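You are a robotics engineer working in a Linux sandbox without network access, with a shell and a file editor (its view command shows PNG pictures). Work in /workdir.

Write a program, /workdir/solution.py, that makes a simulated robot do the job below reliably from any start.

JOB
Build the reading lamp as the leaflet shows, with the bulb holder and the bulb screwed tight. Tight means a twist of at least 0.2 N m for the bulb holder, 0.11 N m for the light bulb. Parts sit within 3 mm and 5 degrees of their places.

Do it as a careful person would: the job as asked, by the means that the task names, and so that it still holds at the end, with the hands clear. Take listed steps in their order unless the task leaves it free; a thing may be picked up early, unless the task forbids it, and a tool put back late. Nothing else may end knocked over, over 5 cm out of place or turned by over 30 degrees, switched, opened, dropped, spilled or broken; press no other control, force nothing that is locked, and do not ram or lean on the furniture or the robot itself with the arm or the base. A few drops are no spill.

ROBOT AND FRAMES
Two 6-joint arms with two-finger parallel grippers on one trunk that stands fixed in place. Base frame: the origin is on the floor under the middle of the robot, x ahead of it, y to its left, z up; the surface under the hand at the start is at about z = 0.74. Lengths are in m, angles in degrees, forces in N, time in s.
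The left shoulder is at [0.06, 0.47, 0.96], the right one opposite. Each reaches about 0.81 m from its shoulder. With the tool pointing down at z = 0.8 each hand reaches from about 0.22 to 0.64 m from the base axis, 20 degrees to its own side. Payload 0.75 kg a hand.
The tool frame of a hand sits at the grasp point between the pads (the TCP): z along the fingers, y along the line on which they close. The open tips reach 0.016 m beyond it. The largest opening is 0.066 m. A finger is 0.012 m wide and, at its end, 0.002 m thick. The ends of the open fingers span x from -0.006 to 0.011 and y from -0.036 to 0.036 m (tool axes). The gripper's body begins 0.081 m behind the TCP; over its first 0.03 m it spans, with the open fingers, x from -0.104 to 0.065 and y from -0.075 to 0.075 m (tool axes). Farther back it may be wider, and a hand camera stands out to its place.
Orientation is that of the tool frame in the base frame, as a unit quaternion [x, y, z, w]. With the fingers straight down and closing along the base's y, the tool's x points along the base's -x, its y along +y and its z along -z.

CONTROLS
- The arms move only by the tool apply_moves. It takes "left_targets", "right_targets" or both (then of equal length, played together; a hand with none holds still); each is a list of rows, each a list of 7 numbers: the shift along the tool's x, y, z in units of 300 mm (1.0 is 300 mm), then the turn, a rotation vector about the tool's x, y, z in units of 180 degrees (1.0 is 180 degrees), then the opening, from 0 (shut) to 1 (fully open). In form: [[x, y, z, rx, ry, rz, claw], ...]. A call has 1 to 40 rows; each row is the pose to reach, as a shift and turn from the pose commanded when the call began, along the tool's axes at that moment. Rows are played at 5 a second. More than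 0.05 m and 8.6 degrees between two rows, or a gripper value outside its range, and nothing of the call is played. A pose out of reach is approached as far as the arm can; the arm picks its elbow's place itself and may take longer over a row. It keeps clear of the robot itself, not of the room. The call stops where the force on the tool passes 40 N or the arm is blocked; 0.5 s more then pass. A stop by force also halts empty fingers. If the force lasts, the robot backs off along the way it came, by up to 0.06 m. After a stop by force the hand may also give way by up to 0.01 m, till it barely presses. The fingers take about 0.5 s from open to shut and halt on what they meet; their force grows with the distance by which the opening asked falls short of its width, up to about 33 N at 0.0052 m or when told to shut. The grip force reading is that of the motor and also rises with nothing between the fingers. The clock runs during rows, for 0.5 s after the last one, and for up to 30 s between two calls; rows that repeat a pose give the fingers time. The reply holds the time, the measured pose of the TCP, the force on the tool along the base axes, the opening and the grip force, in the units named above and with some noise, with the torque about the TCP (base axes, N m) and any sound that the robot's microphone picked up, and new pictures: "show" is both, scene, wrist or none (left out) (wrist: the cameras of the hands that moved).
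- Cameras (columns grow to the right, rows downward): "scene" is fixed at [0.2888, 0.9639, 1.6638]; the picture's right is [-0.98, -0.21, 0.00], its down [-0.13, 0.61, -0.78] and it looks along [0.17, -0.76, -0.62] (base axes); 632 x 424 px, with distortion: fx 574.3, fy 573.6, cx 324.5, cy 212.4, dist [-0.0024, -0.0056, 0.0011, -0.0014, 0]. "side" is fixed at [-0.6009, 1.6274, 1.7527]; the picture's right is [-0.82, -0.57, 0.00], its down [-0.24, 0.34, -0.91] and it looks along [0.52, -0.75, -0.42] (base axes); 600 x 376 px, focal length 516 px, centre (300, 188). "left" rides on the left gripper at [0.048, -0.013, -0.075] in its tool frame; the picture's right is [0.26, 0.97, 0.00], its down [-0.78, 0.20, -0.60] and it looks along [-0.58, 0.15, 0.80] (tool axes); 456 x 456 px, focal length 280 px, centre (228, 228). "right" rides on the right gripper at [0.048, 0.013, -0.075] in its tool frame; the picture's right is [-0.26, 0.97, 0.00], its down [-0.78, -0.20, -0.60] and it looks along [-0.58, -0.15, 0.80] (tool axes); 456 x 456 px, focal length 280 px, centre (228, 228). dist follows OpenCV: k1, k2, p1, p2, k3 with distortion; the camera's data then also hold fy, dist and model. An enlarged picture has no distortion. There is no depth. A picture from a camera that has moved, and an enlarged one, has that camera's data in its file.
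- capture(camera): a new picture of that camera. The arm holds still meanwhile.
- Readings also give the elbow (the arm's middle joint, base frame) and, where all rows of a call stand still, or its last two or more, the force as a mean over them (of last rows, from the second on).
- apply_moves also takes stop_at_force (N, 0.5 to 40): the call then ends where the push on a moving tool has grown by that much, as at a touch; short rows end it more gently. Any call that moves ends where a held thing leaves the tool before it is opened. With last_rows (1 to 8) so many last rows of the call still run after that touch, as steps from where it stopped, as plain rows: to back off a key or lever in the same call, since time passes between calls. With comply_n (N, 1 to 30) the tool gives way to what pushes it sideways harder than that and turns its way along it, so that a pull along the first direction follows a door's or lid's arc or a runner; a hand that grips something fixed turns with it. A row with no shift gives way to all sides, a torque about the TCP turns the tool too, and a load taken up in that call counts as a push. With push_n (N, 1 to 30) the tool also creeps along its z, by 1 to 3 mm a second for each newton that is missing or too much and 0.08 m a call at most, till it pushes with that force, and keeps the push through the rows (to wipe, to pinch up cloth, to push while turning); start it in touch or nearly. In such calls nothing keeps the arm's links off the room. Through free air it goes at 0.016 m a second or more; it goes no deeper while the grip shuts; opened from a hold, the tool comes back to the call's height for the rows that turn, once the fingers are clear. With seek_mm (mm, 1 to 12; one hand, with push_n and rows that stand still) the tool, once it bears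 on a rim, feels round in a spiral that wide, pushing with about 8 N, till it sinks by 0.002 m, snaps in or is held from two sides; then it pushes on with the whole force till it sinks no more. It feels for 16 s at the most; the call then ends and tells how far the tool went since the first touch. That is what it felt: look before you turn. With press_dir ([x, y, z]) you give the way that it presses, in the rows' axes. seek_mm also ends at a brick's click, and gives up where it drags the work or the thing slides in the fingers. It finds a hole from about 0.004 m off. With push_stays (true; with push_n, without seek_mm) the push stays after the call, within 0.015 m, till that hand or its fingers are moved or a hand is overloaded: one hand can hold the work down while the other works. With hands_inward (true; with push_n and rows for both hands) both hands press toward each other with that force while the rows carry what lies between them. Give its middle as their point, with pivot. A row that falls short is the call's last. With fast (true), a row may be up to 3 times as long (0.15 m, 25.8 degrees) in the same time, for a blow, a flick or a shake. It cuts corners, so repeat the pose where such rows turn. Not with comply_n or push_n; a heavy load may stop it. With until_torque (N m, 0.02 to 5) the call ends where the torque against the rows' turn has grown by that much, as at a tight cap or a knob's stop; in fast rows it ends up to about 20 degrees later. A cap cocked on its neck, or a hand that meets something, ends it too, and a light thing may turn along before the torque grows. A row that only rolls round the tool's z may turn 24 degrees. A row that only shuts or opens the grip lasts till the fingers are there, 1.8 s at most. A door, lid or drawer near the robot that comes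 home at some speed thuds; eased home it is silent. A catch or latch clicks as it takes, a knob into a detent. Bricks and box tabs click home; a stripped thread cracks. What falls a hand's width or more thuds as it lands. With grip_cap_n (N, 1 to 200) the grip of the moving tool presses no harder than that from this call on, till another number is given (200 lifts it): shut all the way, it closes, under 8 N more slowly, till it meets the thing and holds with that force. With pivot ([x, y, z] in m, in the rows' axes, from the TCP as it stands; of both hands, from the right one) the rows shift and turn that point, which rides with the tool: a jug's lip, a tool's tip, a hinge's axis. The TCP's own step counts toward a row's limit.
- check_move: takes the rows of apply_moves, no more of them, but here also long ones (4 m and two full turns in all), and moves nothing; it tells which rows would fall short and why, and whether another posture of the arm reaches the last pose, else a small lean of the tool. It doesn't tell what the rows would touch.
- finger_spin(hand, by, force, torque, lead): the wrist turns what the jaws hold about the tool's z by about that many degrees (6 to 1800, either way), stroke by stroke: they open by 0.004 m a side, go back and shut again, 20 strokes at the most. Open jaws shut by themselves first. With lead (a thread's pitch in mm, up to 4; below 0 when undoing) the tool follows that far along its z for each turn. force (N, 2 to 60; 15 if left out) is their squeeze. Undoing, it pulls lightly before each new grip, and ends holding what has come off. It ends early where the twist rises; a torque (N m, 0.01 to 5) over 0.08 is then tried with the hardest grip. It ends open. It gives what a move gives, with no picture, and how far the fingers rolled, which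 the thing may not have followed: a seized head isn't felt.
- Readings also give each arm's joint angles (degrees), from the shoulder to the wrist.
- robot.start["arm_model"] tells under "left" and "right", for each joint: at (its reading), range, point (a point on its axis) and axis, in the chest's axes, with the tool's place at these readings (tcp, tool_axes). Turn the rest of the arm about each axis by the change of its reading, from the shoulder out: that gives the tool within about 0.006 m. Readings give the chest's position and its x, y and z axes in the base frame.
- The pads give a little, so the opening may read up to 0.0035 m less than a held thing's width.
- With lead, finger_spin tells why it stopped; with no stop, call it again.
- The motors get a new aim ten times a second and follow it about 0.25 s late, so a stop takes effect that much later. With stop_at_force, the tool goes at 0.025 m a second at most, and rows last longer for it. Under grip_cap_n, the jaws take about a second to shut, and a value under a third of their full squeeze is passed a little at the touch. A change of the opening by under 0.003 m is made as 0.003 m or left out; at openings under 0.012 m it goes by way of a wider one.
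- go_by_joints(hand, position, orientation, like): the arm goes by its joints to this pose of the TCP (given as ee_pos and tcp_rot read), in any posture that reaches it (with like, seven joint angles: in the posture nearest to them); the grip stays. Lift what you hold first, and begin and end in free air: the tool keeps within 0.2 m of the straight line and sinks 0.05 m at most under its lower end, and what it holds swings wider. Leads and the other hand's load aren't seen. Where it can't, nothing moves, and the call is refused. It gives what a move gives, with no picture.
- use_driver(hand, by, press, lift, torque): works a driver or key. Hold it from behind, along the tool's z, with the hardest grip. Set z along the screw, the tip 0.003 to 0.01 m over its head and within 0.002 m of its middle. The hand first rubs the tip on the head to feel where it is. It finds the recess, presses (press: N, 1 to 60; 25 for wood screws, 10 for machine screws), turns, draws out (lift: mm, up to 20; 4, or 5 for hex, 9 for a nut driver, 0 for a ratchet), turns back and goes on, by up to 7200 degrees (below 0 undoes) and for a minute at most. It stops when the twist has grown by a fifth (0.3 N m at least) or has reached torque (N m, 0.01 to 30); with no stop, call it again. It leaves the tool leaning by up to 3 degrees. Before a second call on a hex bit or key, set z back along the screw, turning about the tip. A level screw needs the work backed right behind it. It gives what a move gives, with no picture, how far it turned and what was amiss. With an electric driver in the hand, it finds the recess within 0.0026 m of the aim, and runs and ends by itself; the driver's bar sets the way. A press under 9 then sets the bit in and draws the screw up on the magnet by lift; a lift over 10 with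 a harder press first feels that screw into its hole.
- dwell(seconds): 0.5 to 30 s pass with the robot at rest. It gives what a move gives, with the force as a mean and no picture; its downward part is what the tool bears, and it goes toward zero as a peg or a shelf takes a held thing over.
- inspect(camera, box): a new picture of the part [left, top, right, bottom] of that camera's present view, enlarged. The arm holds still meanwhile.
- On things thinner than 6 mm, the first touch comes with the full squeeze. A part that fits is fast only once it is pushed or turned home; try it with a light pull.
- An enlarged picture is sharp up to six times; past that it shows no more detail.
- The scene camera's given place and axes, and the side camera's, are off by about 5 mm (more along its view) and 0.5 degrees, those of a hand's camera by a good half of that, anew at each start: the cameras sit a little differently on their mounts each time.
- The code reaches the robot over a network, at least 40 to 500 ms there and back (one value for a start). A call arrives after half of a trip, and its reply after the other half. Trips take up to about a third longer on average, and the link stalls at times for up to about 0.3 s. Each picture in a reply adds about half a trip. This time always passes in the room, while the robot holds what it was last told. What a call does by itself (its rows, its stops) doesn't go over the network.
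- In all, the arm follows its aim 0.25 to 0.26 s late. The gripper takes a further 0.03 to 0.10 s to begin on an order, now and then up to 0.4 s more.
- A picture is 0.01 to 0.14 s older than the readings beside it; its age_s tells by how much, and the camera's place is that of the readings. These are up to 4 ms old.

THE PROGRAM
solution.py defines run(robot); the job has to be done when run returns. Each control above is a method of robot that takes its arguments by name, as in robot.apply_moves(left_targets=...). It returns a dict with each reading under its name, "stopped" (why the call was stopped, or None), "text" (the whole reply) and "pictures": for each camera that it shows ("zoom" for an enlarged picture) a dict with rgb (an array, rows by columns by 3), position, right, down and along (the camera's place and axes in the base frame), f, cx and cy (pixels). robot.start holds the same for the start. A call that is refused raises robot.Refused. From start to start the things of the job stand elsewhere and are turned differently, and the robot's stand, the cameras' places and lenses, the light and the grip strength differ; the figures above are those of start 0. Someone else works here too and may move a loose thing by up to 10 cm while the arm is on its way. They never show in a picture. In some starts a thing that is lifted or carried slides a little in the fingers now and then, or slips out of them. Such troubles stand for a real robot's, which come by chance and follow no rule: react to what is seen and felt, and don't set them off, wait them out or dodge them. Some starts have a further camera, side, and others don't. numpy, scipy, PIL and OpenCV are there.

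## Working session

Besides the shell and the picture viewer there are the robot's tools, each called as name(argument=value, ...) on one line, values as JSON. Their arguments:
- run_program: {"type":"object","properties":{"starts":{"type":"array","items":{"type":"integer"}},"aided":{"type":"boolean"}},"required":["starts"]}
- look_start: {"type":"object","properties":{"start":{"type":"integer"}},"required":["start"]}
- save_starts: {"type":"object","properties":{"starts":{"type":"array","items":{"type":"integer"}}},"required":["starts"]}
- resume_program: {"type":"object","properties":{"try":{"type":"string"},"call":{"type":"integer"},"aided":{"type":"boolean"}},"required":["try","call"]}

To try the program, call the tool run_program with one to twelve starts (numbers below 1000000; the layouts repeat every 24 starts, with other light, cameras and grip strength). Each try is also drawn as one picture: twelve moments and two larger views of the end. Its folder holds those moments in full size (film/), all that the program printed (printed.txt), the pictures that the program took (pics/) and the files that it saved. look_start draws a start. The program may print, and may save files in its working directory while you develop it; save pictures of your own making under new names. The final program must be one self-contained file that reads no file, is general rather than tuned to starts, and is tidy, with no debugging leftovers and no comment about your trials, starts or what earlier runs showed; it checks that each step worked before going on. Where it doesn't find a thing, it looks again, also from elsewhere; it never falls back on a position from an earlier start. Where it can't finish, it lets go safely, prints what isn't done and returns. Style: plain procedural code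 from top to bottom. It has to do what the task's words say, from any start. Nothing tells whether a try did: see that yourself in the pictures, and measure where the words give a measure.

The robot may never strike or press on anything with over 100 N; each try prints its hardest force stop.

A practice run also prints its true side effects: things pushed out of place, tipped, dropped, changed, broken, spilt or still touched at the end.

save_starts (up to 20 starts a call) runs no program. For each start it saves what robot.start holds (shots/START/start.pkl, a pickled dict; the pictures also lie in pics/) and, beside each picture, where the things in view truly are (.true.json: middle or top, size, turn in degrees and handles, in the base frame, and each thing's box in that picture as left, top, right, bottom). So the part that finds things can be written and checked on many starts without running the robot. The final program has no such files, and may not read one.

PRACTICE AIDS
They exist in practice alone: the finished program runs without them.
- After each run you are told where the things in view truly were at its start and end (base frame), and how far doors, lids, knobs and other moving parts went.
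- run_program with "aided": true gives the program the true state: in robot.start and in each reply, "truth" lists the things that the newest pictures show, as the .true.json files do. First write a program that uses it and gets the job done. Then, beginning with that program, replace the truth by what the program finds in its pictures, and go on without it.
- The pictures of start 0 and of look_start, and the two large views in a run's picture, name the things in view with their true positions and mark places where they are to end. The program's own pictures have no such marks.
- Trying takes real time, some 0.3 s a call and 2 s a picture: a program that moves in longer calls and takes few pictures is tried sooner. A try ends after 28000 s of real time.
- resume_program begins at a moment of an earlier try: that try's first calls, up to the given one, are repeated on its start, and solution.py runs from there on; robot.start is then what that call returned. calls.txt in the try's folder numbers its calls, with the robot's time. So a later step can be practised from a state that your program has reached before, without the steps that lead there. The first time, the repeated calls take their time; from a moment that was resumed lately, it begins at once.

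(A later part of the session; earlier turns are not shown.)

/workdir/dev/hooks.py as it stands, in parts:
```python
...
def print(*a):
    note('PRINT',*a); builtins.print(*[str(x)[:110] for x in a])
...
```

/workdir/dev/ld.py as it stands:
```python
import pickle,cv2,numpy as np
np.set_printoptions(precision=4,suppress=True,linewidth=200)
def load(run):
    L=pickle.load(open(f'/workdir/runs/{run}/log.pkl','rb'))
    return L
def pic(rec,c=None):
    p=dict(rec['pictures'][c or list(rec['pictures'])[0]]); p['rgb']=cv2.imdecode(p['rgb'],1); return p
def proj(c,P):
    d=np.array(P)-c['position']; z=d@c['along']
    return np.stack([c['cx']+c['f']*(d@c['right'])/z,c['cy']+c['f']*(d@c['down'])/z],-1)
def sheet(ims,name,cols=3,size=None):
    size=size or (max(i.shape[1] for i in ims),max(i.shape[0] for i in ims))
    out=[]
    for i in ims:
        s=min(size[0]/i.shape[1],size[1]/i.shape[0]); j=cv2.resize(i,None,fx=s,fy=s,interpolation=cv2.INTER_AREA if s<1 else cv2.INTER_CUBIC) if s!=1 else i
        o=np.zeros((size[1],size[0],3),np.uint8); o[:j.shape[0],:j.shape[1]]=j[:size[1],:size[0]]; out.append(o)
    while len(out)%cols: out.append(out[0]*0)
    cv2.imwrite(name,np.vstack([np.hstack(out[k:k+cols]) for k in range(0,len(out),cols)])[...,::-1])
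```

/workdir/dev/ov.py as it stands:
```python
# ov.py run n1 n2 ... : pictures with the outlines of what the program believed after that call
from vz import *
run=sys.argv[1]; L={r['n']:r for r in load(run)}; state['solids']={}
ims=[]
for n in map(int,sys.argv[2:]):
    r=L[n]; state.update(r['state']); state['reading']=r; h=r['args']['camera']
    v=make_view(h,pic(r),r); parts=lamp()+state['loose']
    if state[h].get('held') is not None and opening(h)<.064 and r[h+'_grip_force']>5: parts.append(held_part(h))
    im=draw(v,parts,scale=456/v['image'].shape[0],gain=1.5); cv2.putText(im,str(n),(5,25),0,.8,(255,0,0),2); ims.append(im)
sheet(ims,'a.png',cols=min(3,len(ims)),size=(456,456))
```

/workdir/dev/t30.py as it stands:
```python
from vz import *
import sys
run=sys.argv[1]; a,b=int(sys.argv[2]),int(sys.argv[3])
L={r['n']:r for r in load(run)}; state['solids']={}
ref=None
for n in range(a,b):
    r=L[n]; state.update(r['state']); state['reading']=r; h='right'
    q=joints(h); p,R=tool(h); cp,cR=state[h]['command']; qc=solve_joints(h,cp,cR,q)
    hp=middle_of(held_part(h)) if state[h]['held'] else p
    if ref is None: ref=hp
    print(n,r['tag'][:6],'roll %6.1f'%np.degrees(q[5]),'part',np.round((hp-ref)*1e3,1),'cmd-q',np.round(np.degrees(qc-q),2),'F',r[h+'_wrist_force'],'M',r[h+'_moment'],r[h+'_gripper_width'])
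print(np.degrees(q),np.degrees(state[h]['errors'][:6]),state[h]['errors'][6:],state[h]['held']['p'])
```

```bash
cd /workdir/dev; python3 - <<'E'
from vz import *
import glob,collections,re
for f in sorted(glob.glob('/workdir/runs/029*')):
    for r in load(f.split('/')[-1]):
        for l in r.get('text','').split('\n'):
            if 'out of reach' in l or 'heard' in l: print(f[-10:],r['n'],l[40:],r['right_ee_pos'],r['right_joint angles'])
for s in (0,2,3,4,5,6,7,9,10,11,12,13):
    L=load(f'029_start{s}'); st=L[0]['start']
    print(s,st['chest position'],np.round(st['chest axes'][0],3),np.round(np.array(st['arm_model']['right']['point'])[1]+st['chest position'],3),np.round(np.array(st['arm_model']['left']['point'])[1]+st['chest position'],3))
print(st['arm_model']['right']['range'])
E
python3 ov.py 029_start3 41; ls ../runs/029_start3/ ../runs/029_start3/film
```

```text
029_start0 78  [0.3051, -0.378, 1.082] [20.8, -26.5, 0.0, 112.3, -0.2, 81.8, -2.7]
29_start10 45 ar as the arm can: row 5 (row 5: the arm would meet the robot's body; short by 0.004 m and 0.0 degrees) [0.2878, -0.0778, 0.7881] [58.0, 33.5, 0.0, 134.3, -5.6, -49.1, -4.3]
29_start13 50 ar as the arm can: row 14 (row 14: the arm would meet the robot's body; short by 0.003 m and 0.0 degrees) [0.2536, -0.1342, 0.8292] [59.2, 21.3, 0.0, 149.9, -1.9, -53.6, 0.7]
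029_start3 48 ar as the arm can: row 4 (row 4: the arm would meet the robot's body; short by 0.01 m and 0.0 degrees) [0.2873, -0.0917, 0.7995] [58.7, 30.8, 0.0, 137.6, -0.8, -50.4, -7.7]
029_start5 50 ar as the arm can: row 14 (row 14: the arm would meet the robot's body; short by 0.004 m and 1.0 degrees) [0.2522, -0.1285, 0.8325] [59.3, 21.6, 0.0, 149.4, -3.1, -54.9, -1.0]
029_start7 51 ar as the arm can: row 5 (row 5: the arm would meet the robot's body; short by 0.01 m and 0.0 degrees) [0.2824, -0.0978, 0.8018] [59.2, 29.7, 0.0, 139.2, 0.3, -50.5, -5.9]
0 [-0.0001, -0.0, 0.9602] [1. 0. 0.] [ 0.06 -0.47  0.96] [0.06 0.47 0.96]
2 [-0.0, -0.0002, 0.96] [1. 0. 0.] [ 0.06 -0.47  0.96] [0.06 0.47 0.96]
3 [0.0001, -0.0, 0.9598] [1. 0. 0.] [ 0.06 -0.47  0.96] [0.06 0.47 0.96]
4 [-0.0001, 0.0002, 0.96] [1. 0. 0.] [ 0.06 -0.47  0.96] [0.06 0.47 0.96]
5 [0.0002, 0.0001, 0.96] [1. 0. 0.] [ 0.06 -0.47  0.96] [0.06 0.47 0.96]
6 [0.0001, 0.0001, 0.9598] [1. 0. 0.] [ 0.06 -0.47  0.96] [0.06 0.47 0.96]
7 [-0.0, 0.0001, 0.9599] [1. 0. 0.] [ 0.06 -0.47  0.96] [0.06 0.47 0.96]
9 [-0.0001, -0.0002, 0.9601] [1. 0. 0.] [ 0.06 -0.47  0.96] [0.06 0.47 0.96]
10 [0.0001, 0.0, 0.9599] [1. 0. 0.] [ 0.06 -0.47  0.96] [0.06 0.47 0.96]
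11 [0.0, -0.0003, 0.9601] [1. 0. 0.] [ 0.06 -0.47  0.96] [0.06 0.47 0.96]
12 [0.0, -0.0, 0.96] [1. 0. 0.] [ 0.06 -0.47  0.96] [0.06 0.47 0.96]
13 [-0.0, -0.0002, 0.9601] [1. 0. 0.] [ 0.06 -0.47  0.96] [0.06 0.47 0.96]
[[-175.0, 175.0], [-104.0, 70.0], [0.0, 0.0], [2.0, 178.0], [-175.0, 175.0], [-105.0, 126.0], [-175.0, 175.0]]
../runs/029_start3/:
calls.txt
film
film.png
log.pkl
notes.txt
pics
printed.txt
solution.py

../runs/029_start3/film:
00_0s.png
01_5s.png
02_17s.png
03_22s.png
04_43s.png
05_51s.png
06_67s.png
07_84s.png
08_98s.png
09_106s.png
10_118s.png
11_121s.png
```

```bash
cd /workdir; sed -n 8,20p runs/029_start0/notes.txt | cut -c1-200; echo; grep -A8 -B3 "held thing left" runs/029_start4/notes.txt | cut -c1-200 | head -20; echo;  grep -A5 -B4 "held thing left" runs/029_start7/notes.txt | cut -c1-200 | head -14; echo; sed -n 96,131p runs/029_start0/notes.txt | cut -c1-170
```

```text
  #68 refit collar 0.8482 0.9403 [0.5428 0.1808 0.7455] [-0.      0.0001 -0.0005]
  #70 refit collar 0.7528 0.6361 [0.5424 0.181  0.7461] [-0.0004  0.0002  0.0006]
  #77 held collar 0.782 [ 0.0005  0.0006 -0.0002] tilt [ 0.1248 -0.274 ] 0.0504
  #78 [stopped] apply_moves stopped in row 10 (left hand): the held thing left the tool; the commanded pose is now the measured one
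  #78 PRINT Looking again, as the left arm stopped in row 10 (left hand): the held thing left the tool; the commanded pose is now the measured one.
  #78 MISHAP collar held 0.0 [0.539  0.1838 0.8909] t 175.2
  #82 TRUE {'name': 'brass collar', 'centre': [0.54, 0.195, 0.752], 'yaw': -9.0, 'tilt': 0, 'foot_top_z': [0.746, 0.758]}
  #82 TRUE {'name': 'lamp foot', 'centre': [0.298, -0.083, 0.823], 'yaw': -94.0, 'tilt': 0, 'foot_top_z': [0.74, 0.907]}
  #84 lamp search 0.6471 [ 0.2925 -0.0876  0.74  ]
  #86 on lamp collar 0.1691 [-0.0012 -0.0011  0.1356] [ 0.0838 -0.1352]
  #90 refit collar 0.8667 0.9393 [0.5397 0.1814 0.7459] [ 0.0006 -0.0023 -0.0001]
  #92 refit collar 0.7583 0.734 [0.5394 0.1817 0.7463] [-0.0003  0.0002  0.0004]
  #104 held collar 0.7935 [-0.0006 -0.0012 -0.0005] tilt [0.1244 0.1732] 0.0502

  #191 ===== ring
  #195 refit ring 0.7979 0.9028 [0.582  0.2965 0.7455] [ 0.0005  0.0004 -0.0005]
  #197 refit ring 0.7671 0.8487 [0.5825 0.2964 0.7447] [ 0.0004 -0.0001 -0.0008]
  #205 [stopped] apply_moves stopped in row 6 (left hand): the held thing left the tool; the commanded pose is now the measured one
  #205 PRINT Looking again, as the left arm stopped in row 6 (left hand): the held thing left the tool; the commanded pose is now the measured one.
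  #205 MISHAP ring held 0.0 [0.5806 0.2974 0.7967] t 397.4
  #209 TRUE {'name': 'brass ring', 'centre': [0.285, -0.083, 0.823], 'yaw': -41.0, 'tilt': 0, 'foot_top_z': [0.818, 0.828]}
  #209 TRUE {'name': 'brass ring', 'centre': [0.576, 0.299, 0.751], 'yaw': -4.0, 'tilt': 0, 'foot_top_z': [0.746, 0.756]}
  #209 TRUE {'name': 'lamp foot', 'centre': [0.284, -0.083, 0.823], 'yaw': -82.0, 'tilt': 0, 'foot_top_z': [0.74, 0.907]}
  #211 lamp search 0.4649 [ 0.2896 -0.0851  0.74  ]
  #213 on lamp ring 0.2902 [-0.      0.     -0.0004] [-0.0091 -0.0126]
  #217 refit ring 0.7699 0.9066 [0.5822 0.2959 0.7453] [ 0.0017 -0.0014 -0.0007]
  #219 refit ring 0.7678 0.8728 [0.5826 0.2959 0.7446] [ 0.0004 -0.0001 -0.0007]

  #699 ===== sleeve
  #703 refit sleeve 0.6582 0.6081 [ 0.5364 -0.35    0.7469] [-0.0005  0.      0.0009]
  #705 refit sleeve 0.5167 0.6061 [ 0.5364 -0.35    0.7469] [-0.     -0.0001 -0.    ]
  #713 held sleeve 0.6591 [0.0015 0.0008 0.0004] tilt [-0.4593 -0.0406] 0.048
  #714 [stopped] apply_moves stopped in row 6 (right hand): the held thing left the tool; the commanded pose is now the measured one
  #714 PRINT Looking again, as the right arm stopped in row 6 (right hand): the held thing left the tool; the commanded pose is now the measured one.
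  #714 MISHAP sleeve held 0.0 [ 0.537  -0.3502  0.9132] t 1699.5
  #718 TRUE {'name': 'opal sleeve', 'centre': [0.53, -0.349, 0.794], 'yaw': 2.0, 'tilt': 0, 'foot_top_z': [0.746, 0.842]}
  #718 TRUE {'name': 'lamp foot', 'centre': [0.312, -0.111, 0.823], 'yaw': -94.0, 'tilt': 0, 'foot_top_z': [0.74, 0.907]}
  #720 lamp search 0.2403 [ 0.3169 -0.1115  0.74  ]
  #722 lamp search 0.3034 [ 0.3151 -0.1133  0.74  ]

  #276 refit dish 0.6158 0.5341 [ 0.4518 -0.324   0.7452] [ 0.0001  0.0002 -0.0008]
  #278 refit dish 0.5345 0.557 [ 0.4519 -0.3241  0.745 ] [ 0.0001 -0.0001 -0.0002]
  #289 held dish 0.4491 [-0.      0.0004  0.0002] tilt [0.2798 0.5664] 0.0577
  #292 held dish 0.5641 [-0.0011 -0.0003  0.0001] tilt [0.7486 0.8231] 0.0577
  #292 lamp 0.3365 [ 0.2937 -0.0915  0.9532]
  #292 PRINT Looking again, as the lamp is no longer where it was seen.
  #292 MISHAP dish held 0.0577 [ 0.2656 -0.1426  0.961 ] t 522.0
  #293 TRUE {'name': 'brass dish', 'centre': [0.27, -0.139, 0.949], 'yaw': 41.0, 'tilt': 1, 'foot_top_z': [0.941, 0.957]}
  #293 TRUE {'name': 'lamp foot', 'centre': [0.298, -0.083, 0.823], 'yaw': -94.0, 'tilt': 0, 'foot_top_z': [0.74, 0.907]}
  #296 lamp search 0.3669 [ 0.2921 -0.0898  0.74  ]
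  #301 held dish 0.549 [ 0.0003  0.0001 -0.0008] tilt [-0.941  -1.2581] 0.0573
  #301 lamp 0.4291 [ 0.292  -0.0874  0.9525]
  #303 held dish 0.4717 [ 0.0001 -0.0001  0.0002] tilt [-0.0469  0.2697] 0.0573
  #303 lamp 0.3372 [ 0.2918 -0.0869  0.9022] [-0.5746 -0.1557]
  #305 held dish 0.4719 [-0.0001 -0.0001  0.0001] tilt [-0.2873 -0.0239] 0.0573
  #305 lamp 0.3721 [ 0.2917 -0.0869  0.9012] [-0.2073 -0.1331]
  #311 in 0.0123 0.013
  #312 down 0.001 0.0027
  #316 on lamp dish 0.5469 [-0.0005  0.001   0.0041] [0.2171 0.7436]
  #316 MISHAP dish empty 0.066 [ 0.2756 -0.113   0.9467] t 560.2
  #319 TRUE {'name': 'brass dish', 'centre': [0.298, -0.083, 0.898], 'yaw': 46.0, 'tilt': 0, 'foot_top_z': [0.891, 0.905]}
  #319 TRUE {'name': 'lamp foot', 'centre': [0.298, -0.083, 0.823], 'yaw': -94.0, 'tilt': 0, 'foot_top_z': [0.74, 0.907]}
  #321 lamp search 0.2525 [ 0.2934 -0.0863  0.74  ]
  #323 lamp search 0.3342 [ 0.2934 -0.0863  0.74  ]
  #325 lamp search 0.332 [ 0.2934 -0.0881  0.74  ]
  #327 lamp search 0.3488 [ 0.2917 -0.0881  0.74  ]
  #327 PRINT Looking again, as the foot cannot be found.
  #327 MISHAP dish empty 0.066 [ 0.2089 -0.2779  1.0277] t 626.8
  #330 TRUE {'name': 'brass dish', 'centre': [0.298, -0.083, 0.898], 'yaw': 46.0, 'tilt': 0, 'foot_top_z': [0.891, 0.905]}
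  #330 TRUE {'name': 'lamp foot', 'centre': [0.298, -0.083, 0.823], 'yaw': -94.0, 'tilt': 0, 'foot_top_z': [0.74, 0.907]}
  #332 lamp search 0.2504 [ 0.2934 -0.0863  0.74  ]
  #334 lamp search 0.3219 [ 0.2934 -0.0881  0.74  ]
  #336 lamp search 0.3287 [ 0.2934 -0.0881  0.74  ]
  #338 lamp search 0.3545 [ 0.2917 -0.0881  0.74  ]
  #338 on lamp dish 0.6567 [-0.0003  0.0001 -0.0001] [0.1275 0.2602]
  #338 ===== holder
```

```bash
cd /workdir; sed -n '/===== holder/,/MISHAP/p' runs/029_start9/notes.txt | cut -c1-260; cd dev; python3 t30.py 029_start9 446 459 | cut -c1-170; python3 t30.py 029_start13 468 480 | cut -c1-170
```

```text
  #276 ===== holder
  #280 refit holder 0.2871 0.8127 [ 0.5431 -0.395   0.7494] [-0.0006  0.0003  0.0034]
  #282 refit holder 0.4846 0.7736 [ 0.5432 -0.3951  0.7485] [ 0.0001 -0.     -0.0009]
  #292 held holder 0.7571 [-0.0006 -0.0007  0.0003] tilt [-0.0045 -0.1074] 0.0248
  #295 held holder 0.6846 [ 0.0004  0.0013 -0.0002] tilt [ 1.8274 -0.5126] 0.0248
  #295 lamp 0.6743 [ 0.2931 -0.0845  0.9489]
  #297 held holder 0.7288 [ 0.0011 -0.001   0.0001] tilt [-0.7024  0.8004] 0.0248
  #297 lamp 0.5651 [ 0.2937 -0.0849  0.9106] [ 0.3131 -0.5057]
  #299 held holder 0.7233 [-0.0006  0.     -0.    ] tilt [ 0.4753 -0.3571] 0.0248
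  #299 lamp 0.7111 [ 0.2939 -0.0851  0.9103] [ 0.476  -0.4858]
  #304 in 0.0067 0.007
  #313 stroke [ 0.    0.01  0.    0.05 -0.02  0.01  0.    0.01  0.  ] 0.0 [-0.0011 -0.0004 -0.0002]
  #318 regrip 0.7702 [ 0.2942 -0.0843  0.9031] [0.0003 0.0007 0.0001] [-0.4766 -0.4694]
  #339 stroke [ 0.01 -0.03 -0.01  0.02  0.07  0.    0.03 -0.01  0.05  0.02  0.03 -0.01  0.    0.05  0.04  0.  ] 0.0 [-0.0023  0.0001 -0.0007]
  #344 regrip 0.6654 [ 0.2939 -0.084   0.9023] [0.     0.0003 0.0007] [-0.3426 -0.2216]
  #366 stroke [ 0.04 -0.01  0.   -0.01  0.03  0.04  0.04  0.06  0.01  0.05  0.01  0.02  0.02  0.01  0.05  0.02  0.06] 0.0 [-0.0017 -0.0001 -0.0008]
  #371 regrip 0.7538 [ 0.2943 -0.0839  0.9015] [0.0006 0.     0.0009] [-0.5074 -0.358 ]
  #389 stroke [ 0.    0.01  0.    0.06 -0.01  0.02  0.04  0.02  0.02  0.03  0.04  0.04  0.    0.06 -0.01  0.05] 0.0 [-0.0023  0.0009 -0.0011]
  #394 regrip 0.7561 [ 0.2941 -0.0837  0.9007] [0.0001 0.0001 0.0011] [-0.3678 -0.4883]
  #416 stroke [ 0.04 -0.02  0.02 -0.02  0.02 -0.01  0.01  0.04 -0.01  0.03  0.04  0.    0.04  0.03  0.03 -0.01  0.02] 0.0 [-0.0018  0.0001 -0.001 ]
  #421 regrip 0.7174 [ 0.2941 -0.0837  0.8999] [ 0.0003 -0.0001  0.001 ] [-0.279  -0.1729]
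  #439 stroke [-0.02 -0.01  0.    0.03  0.01  0.04  0.07  0.04  0.05  0.05  0.04  0.05  0.04  0.    0.06 -0.05] 0.0 [-0.0017  0.0005 -0.0008]
  #444 regrip 0.7453 [ 0.2939 -0.0836  0.8991] [ 0.0001 -0.      0.0008] [-0.3066 -0.1075]
  #458 [stopped] apply_moves stopped in row 2 (right hand): the force on the tool passed its limit at 40 N (the readings are from after the stop); the commanded pose is now the measured one
  #458 PRINT Looking again, as the right arm stopped in row 2 (right hand): the force on the tool passed its limit at 40 N (the readings are from after the stop); the commanded pose is now the measured one.
  #458 MISHAP holder held 0.0244 [ 0.2914 -0.0846  0.9328] t 798.9
446 apply_ roll -114.6 part [0. 0. 0.] cmd-q [-0.02 -1.15 -0.62  0.26  0.18  0.07] F [1.6, 1.9, 0.3] M [0.38, 0.03, 0.06] 0.0248
447 apply_ roll -110.0 part [ 0.4 -1.  -0.1] cmd-q [ 0.04  0.4   0.34 -0.05 -0.12  0.4 ] F [2.7, 2.6, 16.1] M [0.03, 0.06, 0.04] 0.0248
448 apply_ roll  -94.9 part [ 0.4 -1.2 -0.2] cmd-q [ 0.01  0.45  0.25  0.06 -0.06  0.39] F [1.0, 0.3, 15.6] M [0.34, -0.09, 0.03] 0.0248
449 apply_ roll  -80.0 part [ 0.3 -1.5 -0.2] cmd-q [ 0.04  0.52  0.13 -0.01  0.    0.48] F [0.0, -0.1, 14.9] M [0.34, -0.21, 0.05] 0.0248
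450 apply_ roll  -64.8 part [ 0.1 -1.8 -0.2] cmd-q [-0.01  0.59  0.03  0.1   0.03  0.25] F [-2.7, -3.4, 14.3] M [0.41, -0.29, 0.05] 0.0248
451 apply_ roll  -50.1 part [-0.2 -2.  -0.2] cmd-q [-0.01  0.66 -0.07  0.07  0.08  0.48] F [-0.7, -2.2, 14.6] M [0.41, -0.3, 0.07] 0.0248
452 apply_ roll  -34.8 part [-0.7 -2.  -0.4] cmd-q [-0.07  0.67 -0.11  0.08  0.05  0.19] F [-2.1, -5.9, 11.3] M [0.34, -0.2, 0.03] 0.0248
453 apply_ roll  -19.8 part [-1.  -2.2 -0.5] cmd-q [-0.14  0.68 -0.13  0.18  0.01  0.13] F [-4.2, -6.8, 11.2] M [0.25, -0.28, 0.09] 0.0248
454 apply_ roll   -5.0 part [-1.2 -2.1 -0.5] cmd-q [-0.17  0.69 -0.14  0.16  0.    0.32] F [-2.1, -5.5, 11.2] M [0.2, -0.19, 0.07] 0.0248
455 apply_ roll    9.4 part [-1.7 -2.2 -0.5] cmd-q [-0.15  0.75 -0.23  0.01  0.02  0.8 ] F [-4.6, -6.9, 10.3] M [0.25, -0.23, 0.12] 0.0248
456 apply_ roll   14.6 part [-1.6 -2.3 -0.1] cmd-q [-0.14  0.77 -0.18  0.02 -0.06  0.61] F [-5.0, -7.8, 11.8] M [-0.04, -0.26, 0.12] 0.0248
457 apply_ roll   19.4 part [-1.6 -2.2 -0.1] cmd-q [-0.16  0.74 -0.13  0.04 -0.12  0.83] F [-5.3, -7.5, 11.8] M [0.16, -0.1, 0.22] 0.0244
458 apply_ roll   21.9 part [-2.4 -1.  16.7] cmd-q [-0.   -1.33 -0.32  0.   -0.   -0.  ] F [-2.7, -3.6, 0.3] M [0.22, -0.14, -0.11] 0.0244
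468 apply_ roll -109.4 part [0. 0. 0.] cmd-q [0.   0.33 0.55 0.26 0.03 0.28] F [4.2, 4.3, 15.9] M [-0.22, 0.33, -0.01] 0.0247
469 apply_ roll  -94.5 part [-0.3 -0.1  0.1] cmd-q [-0.    0.48  0.35  0.21  0.21  0.43] F [5.4, 6.7, 17.2] M [-0.56, 0.29, 0.04] 0.0247
470 apply_ roll  -79.5 part [-0.7 -0.2  0.2] cmd-q [-0.04  0.62  0.15  0.25  0.38  0.42] F [3.3, 3.8, 12.6] M [-0.25, 0.39, 0.05] 0.0247
471 apply_ roll  -64.5 part [-0.7 -0.2  0.2] cmd-q [-0.05  0.78 -0.08  0.26  0.67  0.46] F [0.1, -0.3, 9.5] M [-0.06, 0.3, 0.03] 0.0247
472 apply_ roll  -49.4 part [-0.6 -0.2  0.4] cmd-q [-0.09  0.75 -0.    0.36  0.58  0.31] F [2.0, -0.3, 9.1] M [-0.05, 0.45, 0.02] 0.0247
473 apply_ roll  -34.5 part [-0.4  0.3  0.1] cmd-q [-0.06  0.64  0.13  0.27  0.54  0.36] F [3.3, 2.1, 12.5] M [-0.14, 0.28, 0.03] 0.0247
474 apply_ roll  -19.6 part [-0.3  0.5  0.4] cmd-q [-0.01  0.71  0.09  0.17  0.66  0.43] F [3.8, 1.4, 11.1] M [-0.01, 0.17, 0.02] 0.0246
475 apply_ roll   -4.8 part [0.3 0.5 0.4] cmd-q [-0.05  0.71  0.09  0.38  0.71  0.46] F [3.2, 2.5, 11.0] M [0.08, -0.02, 0.1] 0.0246
476 apply_ roll    0.0 part [0.3 0.6 0.4] cmd-q [-0.04  0.72  0.09  0.34  0.74  0.64] F [2.9, 3.5, 11.3] M [0.01, 0.01, 0.12] 0.0246
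477 apply_ roll    5.0 part [0.3 0.6 0.3] cmd-q [-0.03  0.72  0.06  0.32  0.79  0.58] F [5.2, 8.3, 15.7] M [-0.15, 0.18, 0.07] 0.0246
478 apply_ roll   10.0 part [0.5 0.8 0.4] cmd-q [-0.02  0.71  0.11  0.3   0.78  0.63] F [7.5, 6.7, 16.0] M [-0.11, 0.37, 0.15] 0.0244
479 apply_ roll   13.8 part [ 1.6  0.8 16.9] cmd-q [ 0.   -1.32 -0.33 -0.   -0.    0.  ] F [-0.6, -0.4, 0.2] M [0.01, 0.01, -0.11] 0.0245Traceback (most recent call last):
  File "/workdir/dev/t30.py", line 12, in <module>
    print(np.degrees(q),np.degrees(state[h]['errors'][:6]),state[h]['errors'][6:],state[h]['held']['p'])
                                                                                  ~~~~~~~~~~~~~~~~^^^^^
TypeError: 'NoneType' object is not subscriptable
Traceback (most recent call last):
  File "/workdir/dev/t30.py", line 12, in <module>
    print(np.degrees(q),np.degrees(state[h]['errors'][:6]),state[h]['errors'][6:],state[h]['held']['p'])
                                                                                  ~~~~~~~~~~~~~~~~^^^^^
TypeError: 'NoneType' object is not subscriptable
```

```bash
cd /workdir; grep -A4 -m1 "MISHAP holder" runs/029_start9/notes.txt | cut -c1-200; grep -A4 -m1 "MISHAP holder" runs/029_start13/notes.txt | cut -c1-200; cd dev; python3 - <<'E'
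from vz import *
for s,ns in ((9,(444,458,459,460,461)),(13,(465,479,480,481))):
    L={r['n']:r for r in load(f'029_start{s}')}
    for n in ns:
        r=L[n]; print(n,r['tag'],r['t'],r['right_ee_pos'],r['right_gripper_width'],r['right_grip_force'],r['right_wrist_force'],[l for l in r['text'].split('\n') if 'stops so' in l],[(t['name'],t['centre'],t['yaw'],t['tilt']) for t in r.get('truth',[]) if t['name'] in('bulb holder','lamp foot','brass dish')] if r['pictures'] else '')
E
sed -n 455,460p ../runs/029_start9/calls.txt; ls ../runs/029_start9/film
```

```text
  #458 MISHAP holder held 0.0244 [ 0.2914 -0.0846  0.9328] t 798.9
  #461 TRUE {'name': 'bulb holder', 'centre': [0.285, -0.084, 0.912], 'yaw': 60.0, 'tilt': 0, 'foot_top_z': [0.895, 0.929]}
  #461 TRUE {'name': 'lamp foot', 'centre': [0.285, -0.084, 0.823], 'yaw': -80.0, 'tilt': 0, 'foot_top_z': [0.74, 0.907]}
  #463 lamp search 0.2215 [ 0.2924 -0.084   0.74  ]
  #465 lamp search 0.3042 [ 0.2942 -0.084   0.74  ]
  #479 MISHAP holder held 0.0245 [ 0.305  -0.095   0.9284] t 773.1
  #482 TRUE {'name': 'bulb holder', 'centre': [0.299, -0.096, 0.912], 'yaw': 66.0, 'tilt': 0, 'foot_top_z': [0.895, 0.929]}
  #482 TRUE {'name': 'lamp foot', 'centre': [0.299, -0.096, 0.823], 'yaw': -100.0, 'tilt': 0, 'foot_top_z': [0.74, 0.907]}
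  #484 lamp search 0.2262 [ 0.3036 -0.0951  0.74  ]
  #486 lamp search 0.2898 [ 0.3036 -0.0968  0.74  ]
444 inspect 781.1 [0.2875, -0.0959, 0.9363] 0.0462 0.1 [0.3, -0.3, -0.8] [] [('lamp foot', [0.285, -0.085, 0.823], -79.0, 0), ('brass dish', [0.285, -0.084, 0.898], 36.0, 0), ('bulb holder', [0.285, -0.085, 0.912], -163.0, 0)]
458 apply_moves 798.9 [0.2872, -0.0978, 0.9312] 0.0244 32.5 [-2.7, -3.6, 0.3] ['stops so far: 1, the hardest at 40 N'] 
459 apply_moves 800.3 [0.2872, -0.098, 0.9314] 0.066 0.1 [0.9, 1.1, 0.0] ['stops so far: 1, the hardest at 40 N'] 
460 apply_moves 802.5 [0.2886, -0.0983, 0.9606] 0.066 0.0 [2.5, 3.7, 1.1] ['stops so far: 1, the hardest at 40 N'] 
461 capture 802.5 [0.2886, -0.0983, 0.9606] 0.066 0.0 [2.5, 3.7, 1.1] [] [('lamp foot', [0.285, -0.084, 0.823], -80.0, 0), ('brass dish', [0.285, -0.084, 0.898], 32.0, 0), ('bulb holder', [0.285, -0.084, 0.912], 60.0, 0)]
465 apply_moves 757.0 [0.2996, -0.0947, 0.9276] 0.0458 0.0 [0.9, 1.8, 0.2] [] 
479 apply_moves 773.1 [0.3029, -0.0938, 0.9277] 0.0245 33.3 [-0.6, -0.4, 0.2] ['stops so far: 1, the hardest at 40 N'] 
480 apply_moves 774.5 [0.3026, -0.0938, 0.9276] 0.066 0.0 [-1.3, -2.6, -0.6] ['stops so far: 1, the hardest at 40 N'] 
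481 apply_moves 776.6 [0.3027, -0.0943, 0.9553] 0.066 0.1 [1.0, 3.3, 0.9] ['stops so far: 1, the hardest at 40 N'] 
455 795.5 s apply_moves
456 796.5 s apply_moves
457 797.6 s apply_moves
458 798.9 s apply_moves
459 800.3 s apply_moves
460 802.5 s apply_moves
00_0s.png
01_54s.png
02_115s.png
03_210s.png
04_334s.png
05_517s.png
06_707s.png
07_954s.png
08_1150s.png
09_1384s.png
10_1488s.png
11_1599s.png
```

```bash
cd /workdir; for s in 0 2 4 5 6 7 10 11 12; do echo "== $s"; sed -n '/===== holder/,/===== sleeve/p' runs/029_start$s/notes.txt | grep -E "stroke|screwed| in " | awk '/stroke/{ n=0; for(i=1;i<=NF;i++) {x=$i; gsub(/[\[\]]/,"",x); if (x+0>0.11 && x+0<1) n++}; if(n>0) print; next} {print}' | sed -E 's/ +/ /g' | cut -c1-220; done
```

```text
== 0
 #363 in 0.0064 0.007
 #524 stroke [-0.01 0.01 -0.01 -0.01 -0.02 0.04 0. 0.01 0.02 0.17 0.15 0.18 0.22 0.27 0.31] 0.0008 [-0.0022 0.0014 -0.0017]
 #525 screwed holder 0.27 0.04 0.154
 #617 PRINT Stopped, as the holder could not be put in its place. Not done: holder, bulb, sleeve, shade.
== 2
 #302 in 0.0063 0.007
 #465 stroke [-0.01 -0.04 -0.04 0. -0.03 -0.02 0.02 0. 0.05 0.06 0.17 0.18 0.23 0.24 0.27 0.32] 0.0005 [-0.0035 -0.0005 -0.0008]
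 #466 screwed holder 0.27 0.05 0.1547
 #491 in 0.0046 0.0055
 #616 stroke [0.02 0.04 0.17 0.17] 0.0 [-0.0004 -0.0013 0.0001]
 #617 screwed bulb 0.17 0.05 0.1764
== 4
 #339 in 0.0002 0.007
 #344 in 0.0069 0.007
 #509 stroke [ 0.04 -0.03 0.07 0.01 0.05 0.01 0.02 -0.01 0.12 0.21 0.25 0.25 0.3 0.39] 0.0014 [ 0.0003 -0.0013 -0.0006]
 #510 screwed holder 0.3 0.05 0.1543
 #540 in 0.0045 0.0055
 #667 stroke [0.06 0.15 0.18 0.16 0.31] -0.0001 [-0.0004 0.0009 -0.0005]
 #668 screwed bulb 0.18 0.05 0.1749
== 5
 #302 in 0.0064 0.007
 #459 stroke [-0.02 0.04 0.06 0.03 0.06 0.04 0.05 -0.02 0.07 0.05 0.16 0.22 0.2 0.22 0.25 0.31 0.39] -0.0002 [-0.0026 -0.0005 -0.0017]
 #460 screwed holder 0.31 0.02 0.1534
 #489 in 0.0045 0.0055
 #608 stroke [0.06 0.19 0.36] -0.0001 [-0.0002 -0.0019 -0.0003]
 #609 screwed bulb 0.19 0.02 0.1759
== 6
 #298 in 0.0069 0.007
 #457 stroke [ 0. -0.02 0. -0.02 0.03 0.05 0.03 0.06 0.09 0.15 0.11 0.17 0.23 0.3 0.13 0.23 0.35 0.36] 0.0011 [-0.0044 0.0003 -0.0023]
 #458 screwed holder 0.35 0.03 0.153
 #483 in 0.0035 0.0055
 #610 stroke [0.09 0.14 0.19 0.17] 0.0001 [ 0.0001 -0.0006 -0.0001]
 #611 screwed bulb 0.17 0.03 0.1767
== 7
 #306 in 0.0 0.007
 #310 in 0.0067 0.007
 #469 stroke [0.01 0. 0.02 0. 0.04 0. 0. 0.01 0.01 0.09 0.09 0.14 0.17 0.21 0.23 0.27 0.34] 0.0003 [ 0.0006 -0. -0.0013]
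 #470 screwed holder 0.27 0.04 0.1545
 #497 in 0.0049 0.0055
 #615 stroke [-0.01 0. 0.08 0.1 0.14] 0.0032 [ 0.0024 -0.0009 -0.0004]
 #628 stroke [0.17 0.09 0.19] 0.005 [ 0.0039 -0.0021 -0.0004]
 #629 screwed bulb 0.17 0.04 0.1742
== 10
 #293 in 0.0007 0.007
 #302 in 0.0067 0.007
 #461 stroke [-0.01 -0.03 0.01 0.03 0.03 0.08 0.04 0.11 0.17 0.24 0.27 0.33] -0.0005 [-0.0028 -0.0002 0.0001]
 #462 screwed holder 0.27 0.05 0.1555
 #489 in 0.0034 0.0055
 #612 stroke [0.2 0.2] -0.0001 [-0. -0.0004 0.0002]
 #613 screwed bulb 0.2 0.05 0.1769
== 11
 #298 in 0.0062 0.007
 #470 stroke [ 0.02 0.01 -0.03 0.05 0.03 0.04 0.11 0.05 0.07 0.1 0.09 0.09 0.09 0.05 0.08 0.13 0.22 0.17 0.04 0.29 0.31] 0.0015 [ 0.001 -0.0004 -0.0025]
 #471 screwed holder 0.29 0.04 0.153
 #501 in 0.0043 0.0055
 #622 stroke [0. 0.11 0.17 0.15 0.19] 0.0002 [-0. -0.0002 -0.0003]
 #623 screwed bulb 0.17 0.04 0.1762
== 12
 #305 in 0.0066 0.007
 #464 stroke [-0.05 0. -0.04 0.01 0. -0.01 0.02 0.07 0.15 0.13 0.16 0.19 0.29 0.33] -0.0 [-0.0034 -0.0007 -0.0014]
 #465 screwed holder 0.29 0.06 0.1537
 #494 in 0.0057 0.0055
 #600 stroke [ 0. -0.03 0.03 0. -0.01 -0.01 -0.02 -0.04 0. -0.02 0.05 0.05 -0.01 0. 0.02 0.07 0.14] 0.0 [-0.0024 0.0018 -0.0005]
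 #609 stroke [0.16 0.21] 0.0021 [ 0.0017 -0.0002 -0.0007]
 #610 screwed bulb 0.16 0.06 0.1743
```

```bash
cd /workdir; sed -n '/===== shade/,$p' runs/029_start2/notes.txt | cut -c1-170 | head -22; cd dev;  python3 ov.py 029_start2 $(sed -n '/===== shade/,$p' ../runs/029_start2/notes.txt | grep "lamp search" | head -4 | awk '{print substr($1,2)}')
```

```text
  #662 ===== shade
  #666 refit shade 0.6166 0.6966 [ 0.6471 -0.3237  0.7462] [ 0.0003 -0.0001  0.0002]
  #668 refit shade 0.5184 0.5284 [ 0.6474 -0.3236  0.7458] [ 0.0003  0.0001 -0.0004]
  #676 held shade 0.6143 [-0.0004 -0.001   0.0008] tilt [-0.0946 -0.0424] 0.0191
  #679 held shade 0.6343 [ 0.0008  0.0004 -0.0019] tilt [0.0948 0.3631] 0.0191
  #679 lamp 0.5819 [ 0.2908 -0.0866  1.0198]
  #681 held shade 0.5362 [-0.0003 -0.0013  0.0016] tilt [0.2377 1.0904] 0.0191
  #687 shade 0.0007
  #691 MISHAP shade empty 0.066 [ 0.2767 -0.1087  1.0633] t 1244.8
  #694 TRUE {'name': 'lamp shade', 'centre': [0.291, -0.087, 0.991], 'yaw': 50.0, 'tilt': 0, 'foot_top_z': [0.963, 1.02]}
  #694 TRUE {'name': 'lamp foot', 'centre': [0.291, -0.086, 0.823], 'yaw': -78.0, 'tilt': 0, 'foot_top_z': [0.74, 0.907]}
  #696 lamp search 0.1327 [ 0.2894 -0.0864  0.74  ]
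  #698 lamp search 0.2965 [ 0.2912 -0.0847  0.74  ]
  #700 lamp search 0.2943 [ 0.2912 -0.0864  0.74  ]
  #702 lamp search 0.3019 [ 0.2912 -0.0864  0.74  ]
  #702 PRINT Looking again, as the foot cannot be found.
  #702 MISHAP shade empty 0.066 [ 0.207  -0.2797  1.0361] t 1317.2
  #705 TRUE {'name': 'lamp shade', 'centre': [0.291, -0.087, 0.991], 'yaw': 50.0, 'tilt': 0, 'foot_top_z': [0.963, 1.02]}
  #705 TRUE {'name': 'lamp foot', 'centre': [0.291, -0.086, 0.823], 'yaw': -78.0, 'tilt': 0, 'foot_top_z': [0.74, 0.907]}
  #707 lamp search 0.1458 [ 0.2894 -0.0882  0.74  ]
  #709 lamp search 0.2892 [ 0.2912 -0.0864  0.74  ]
  #711 lamp search 0.2999 [ 0.2912 -0.0864  0.74  ]
```

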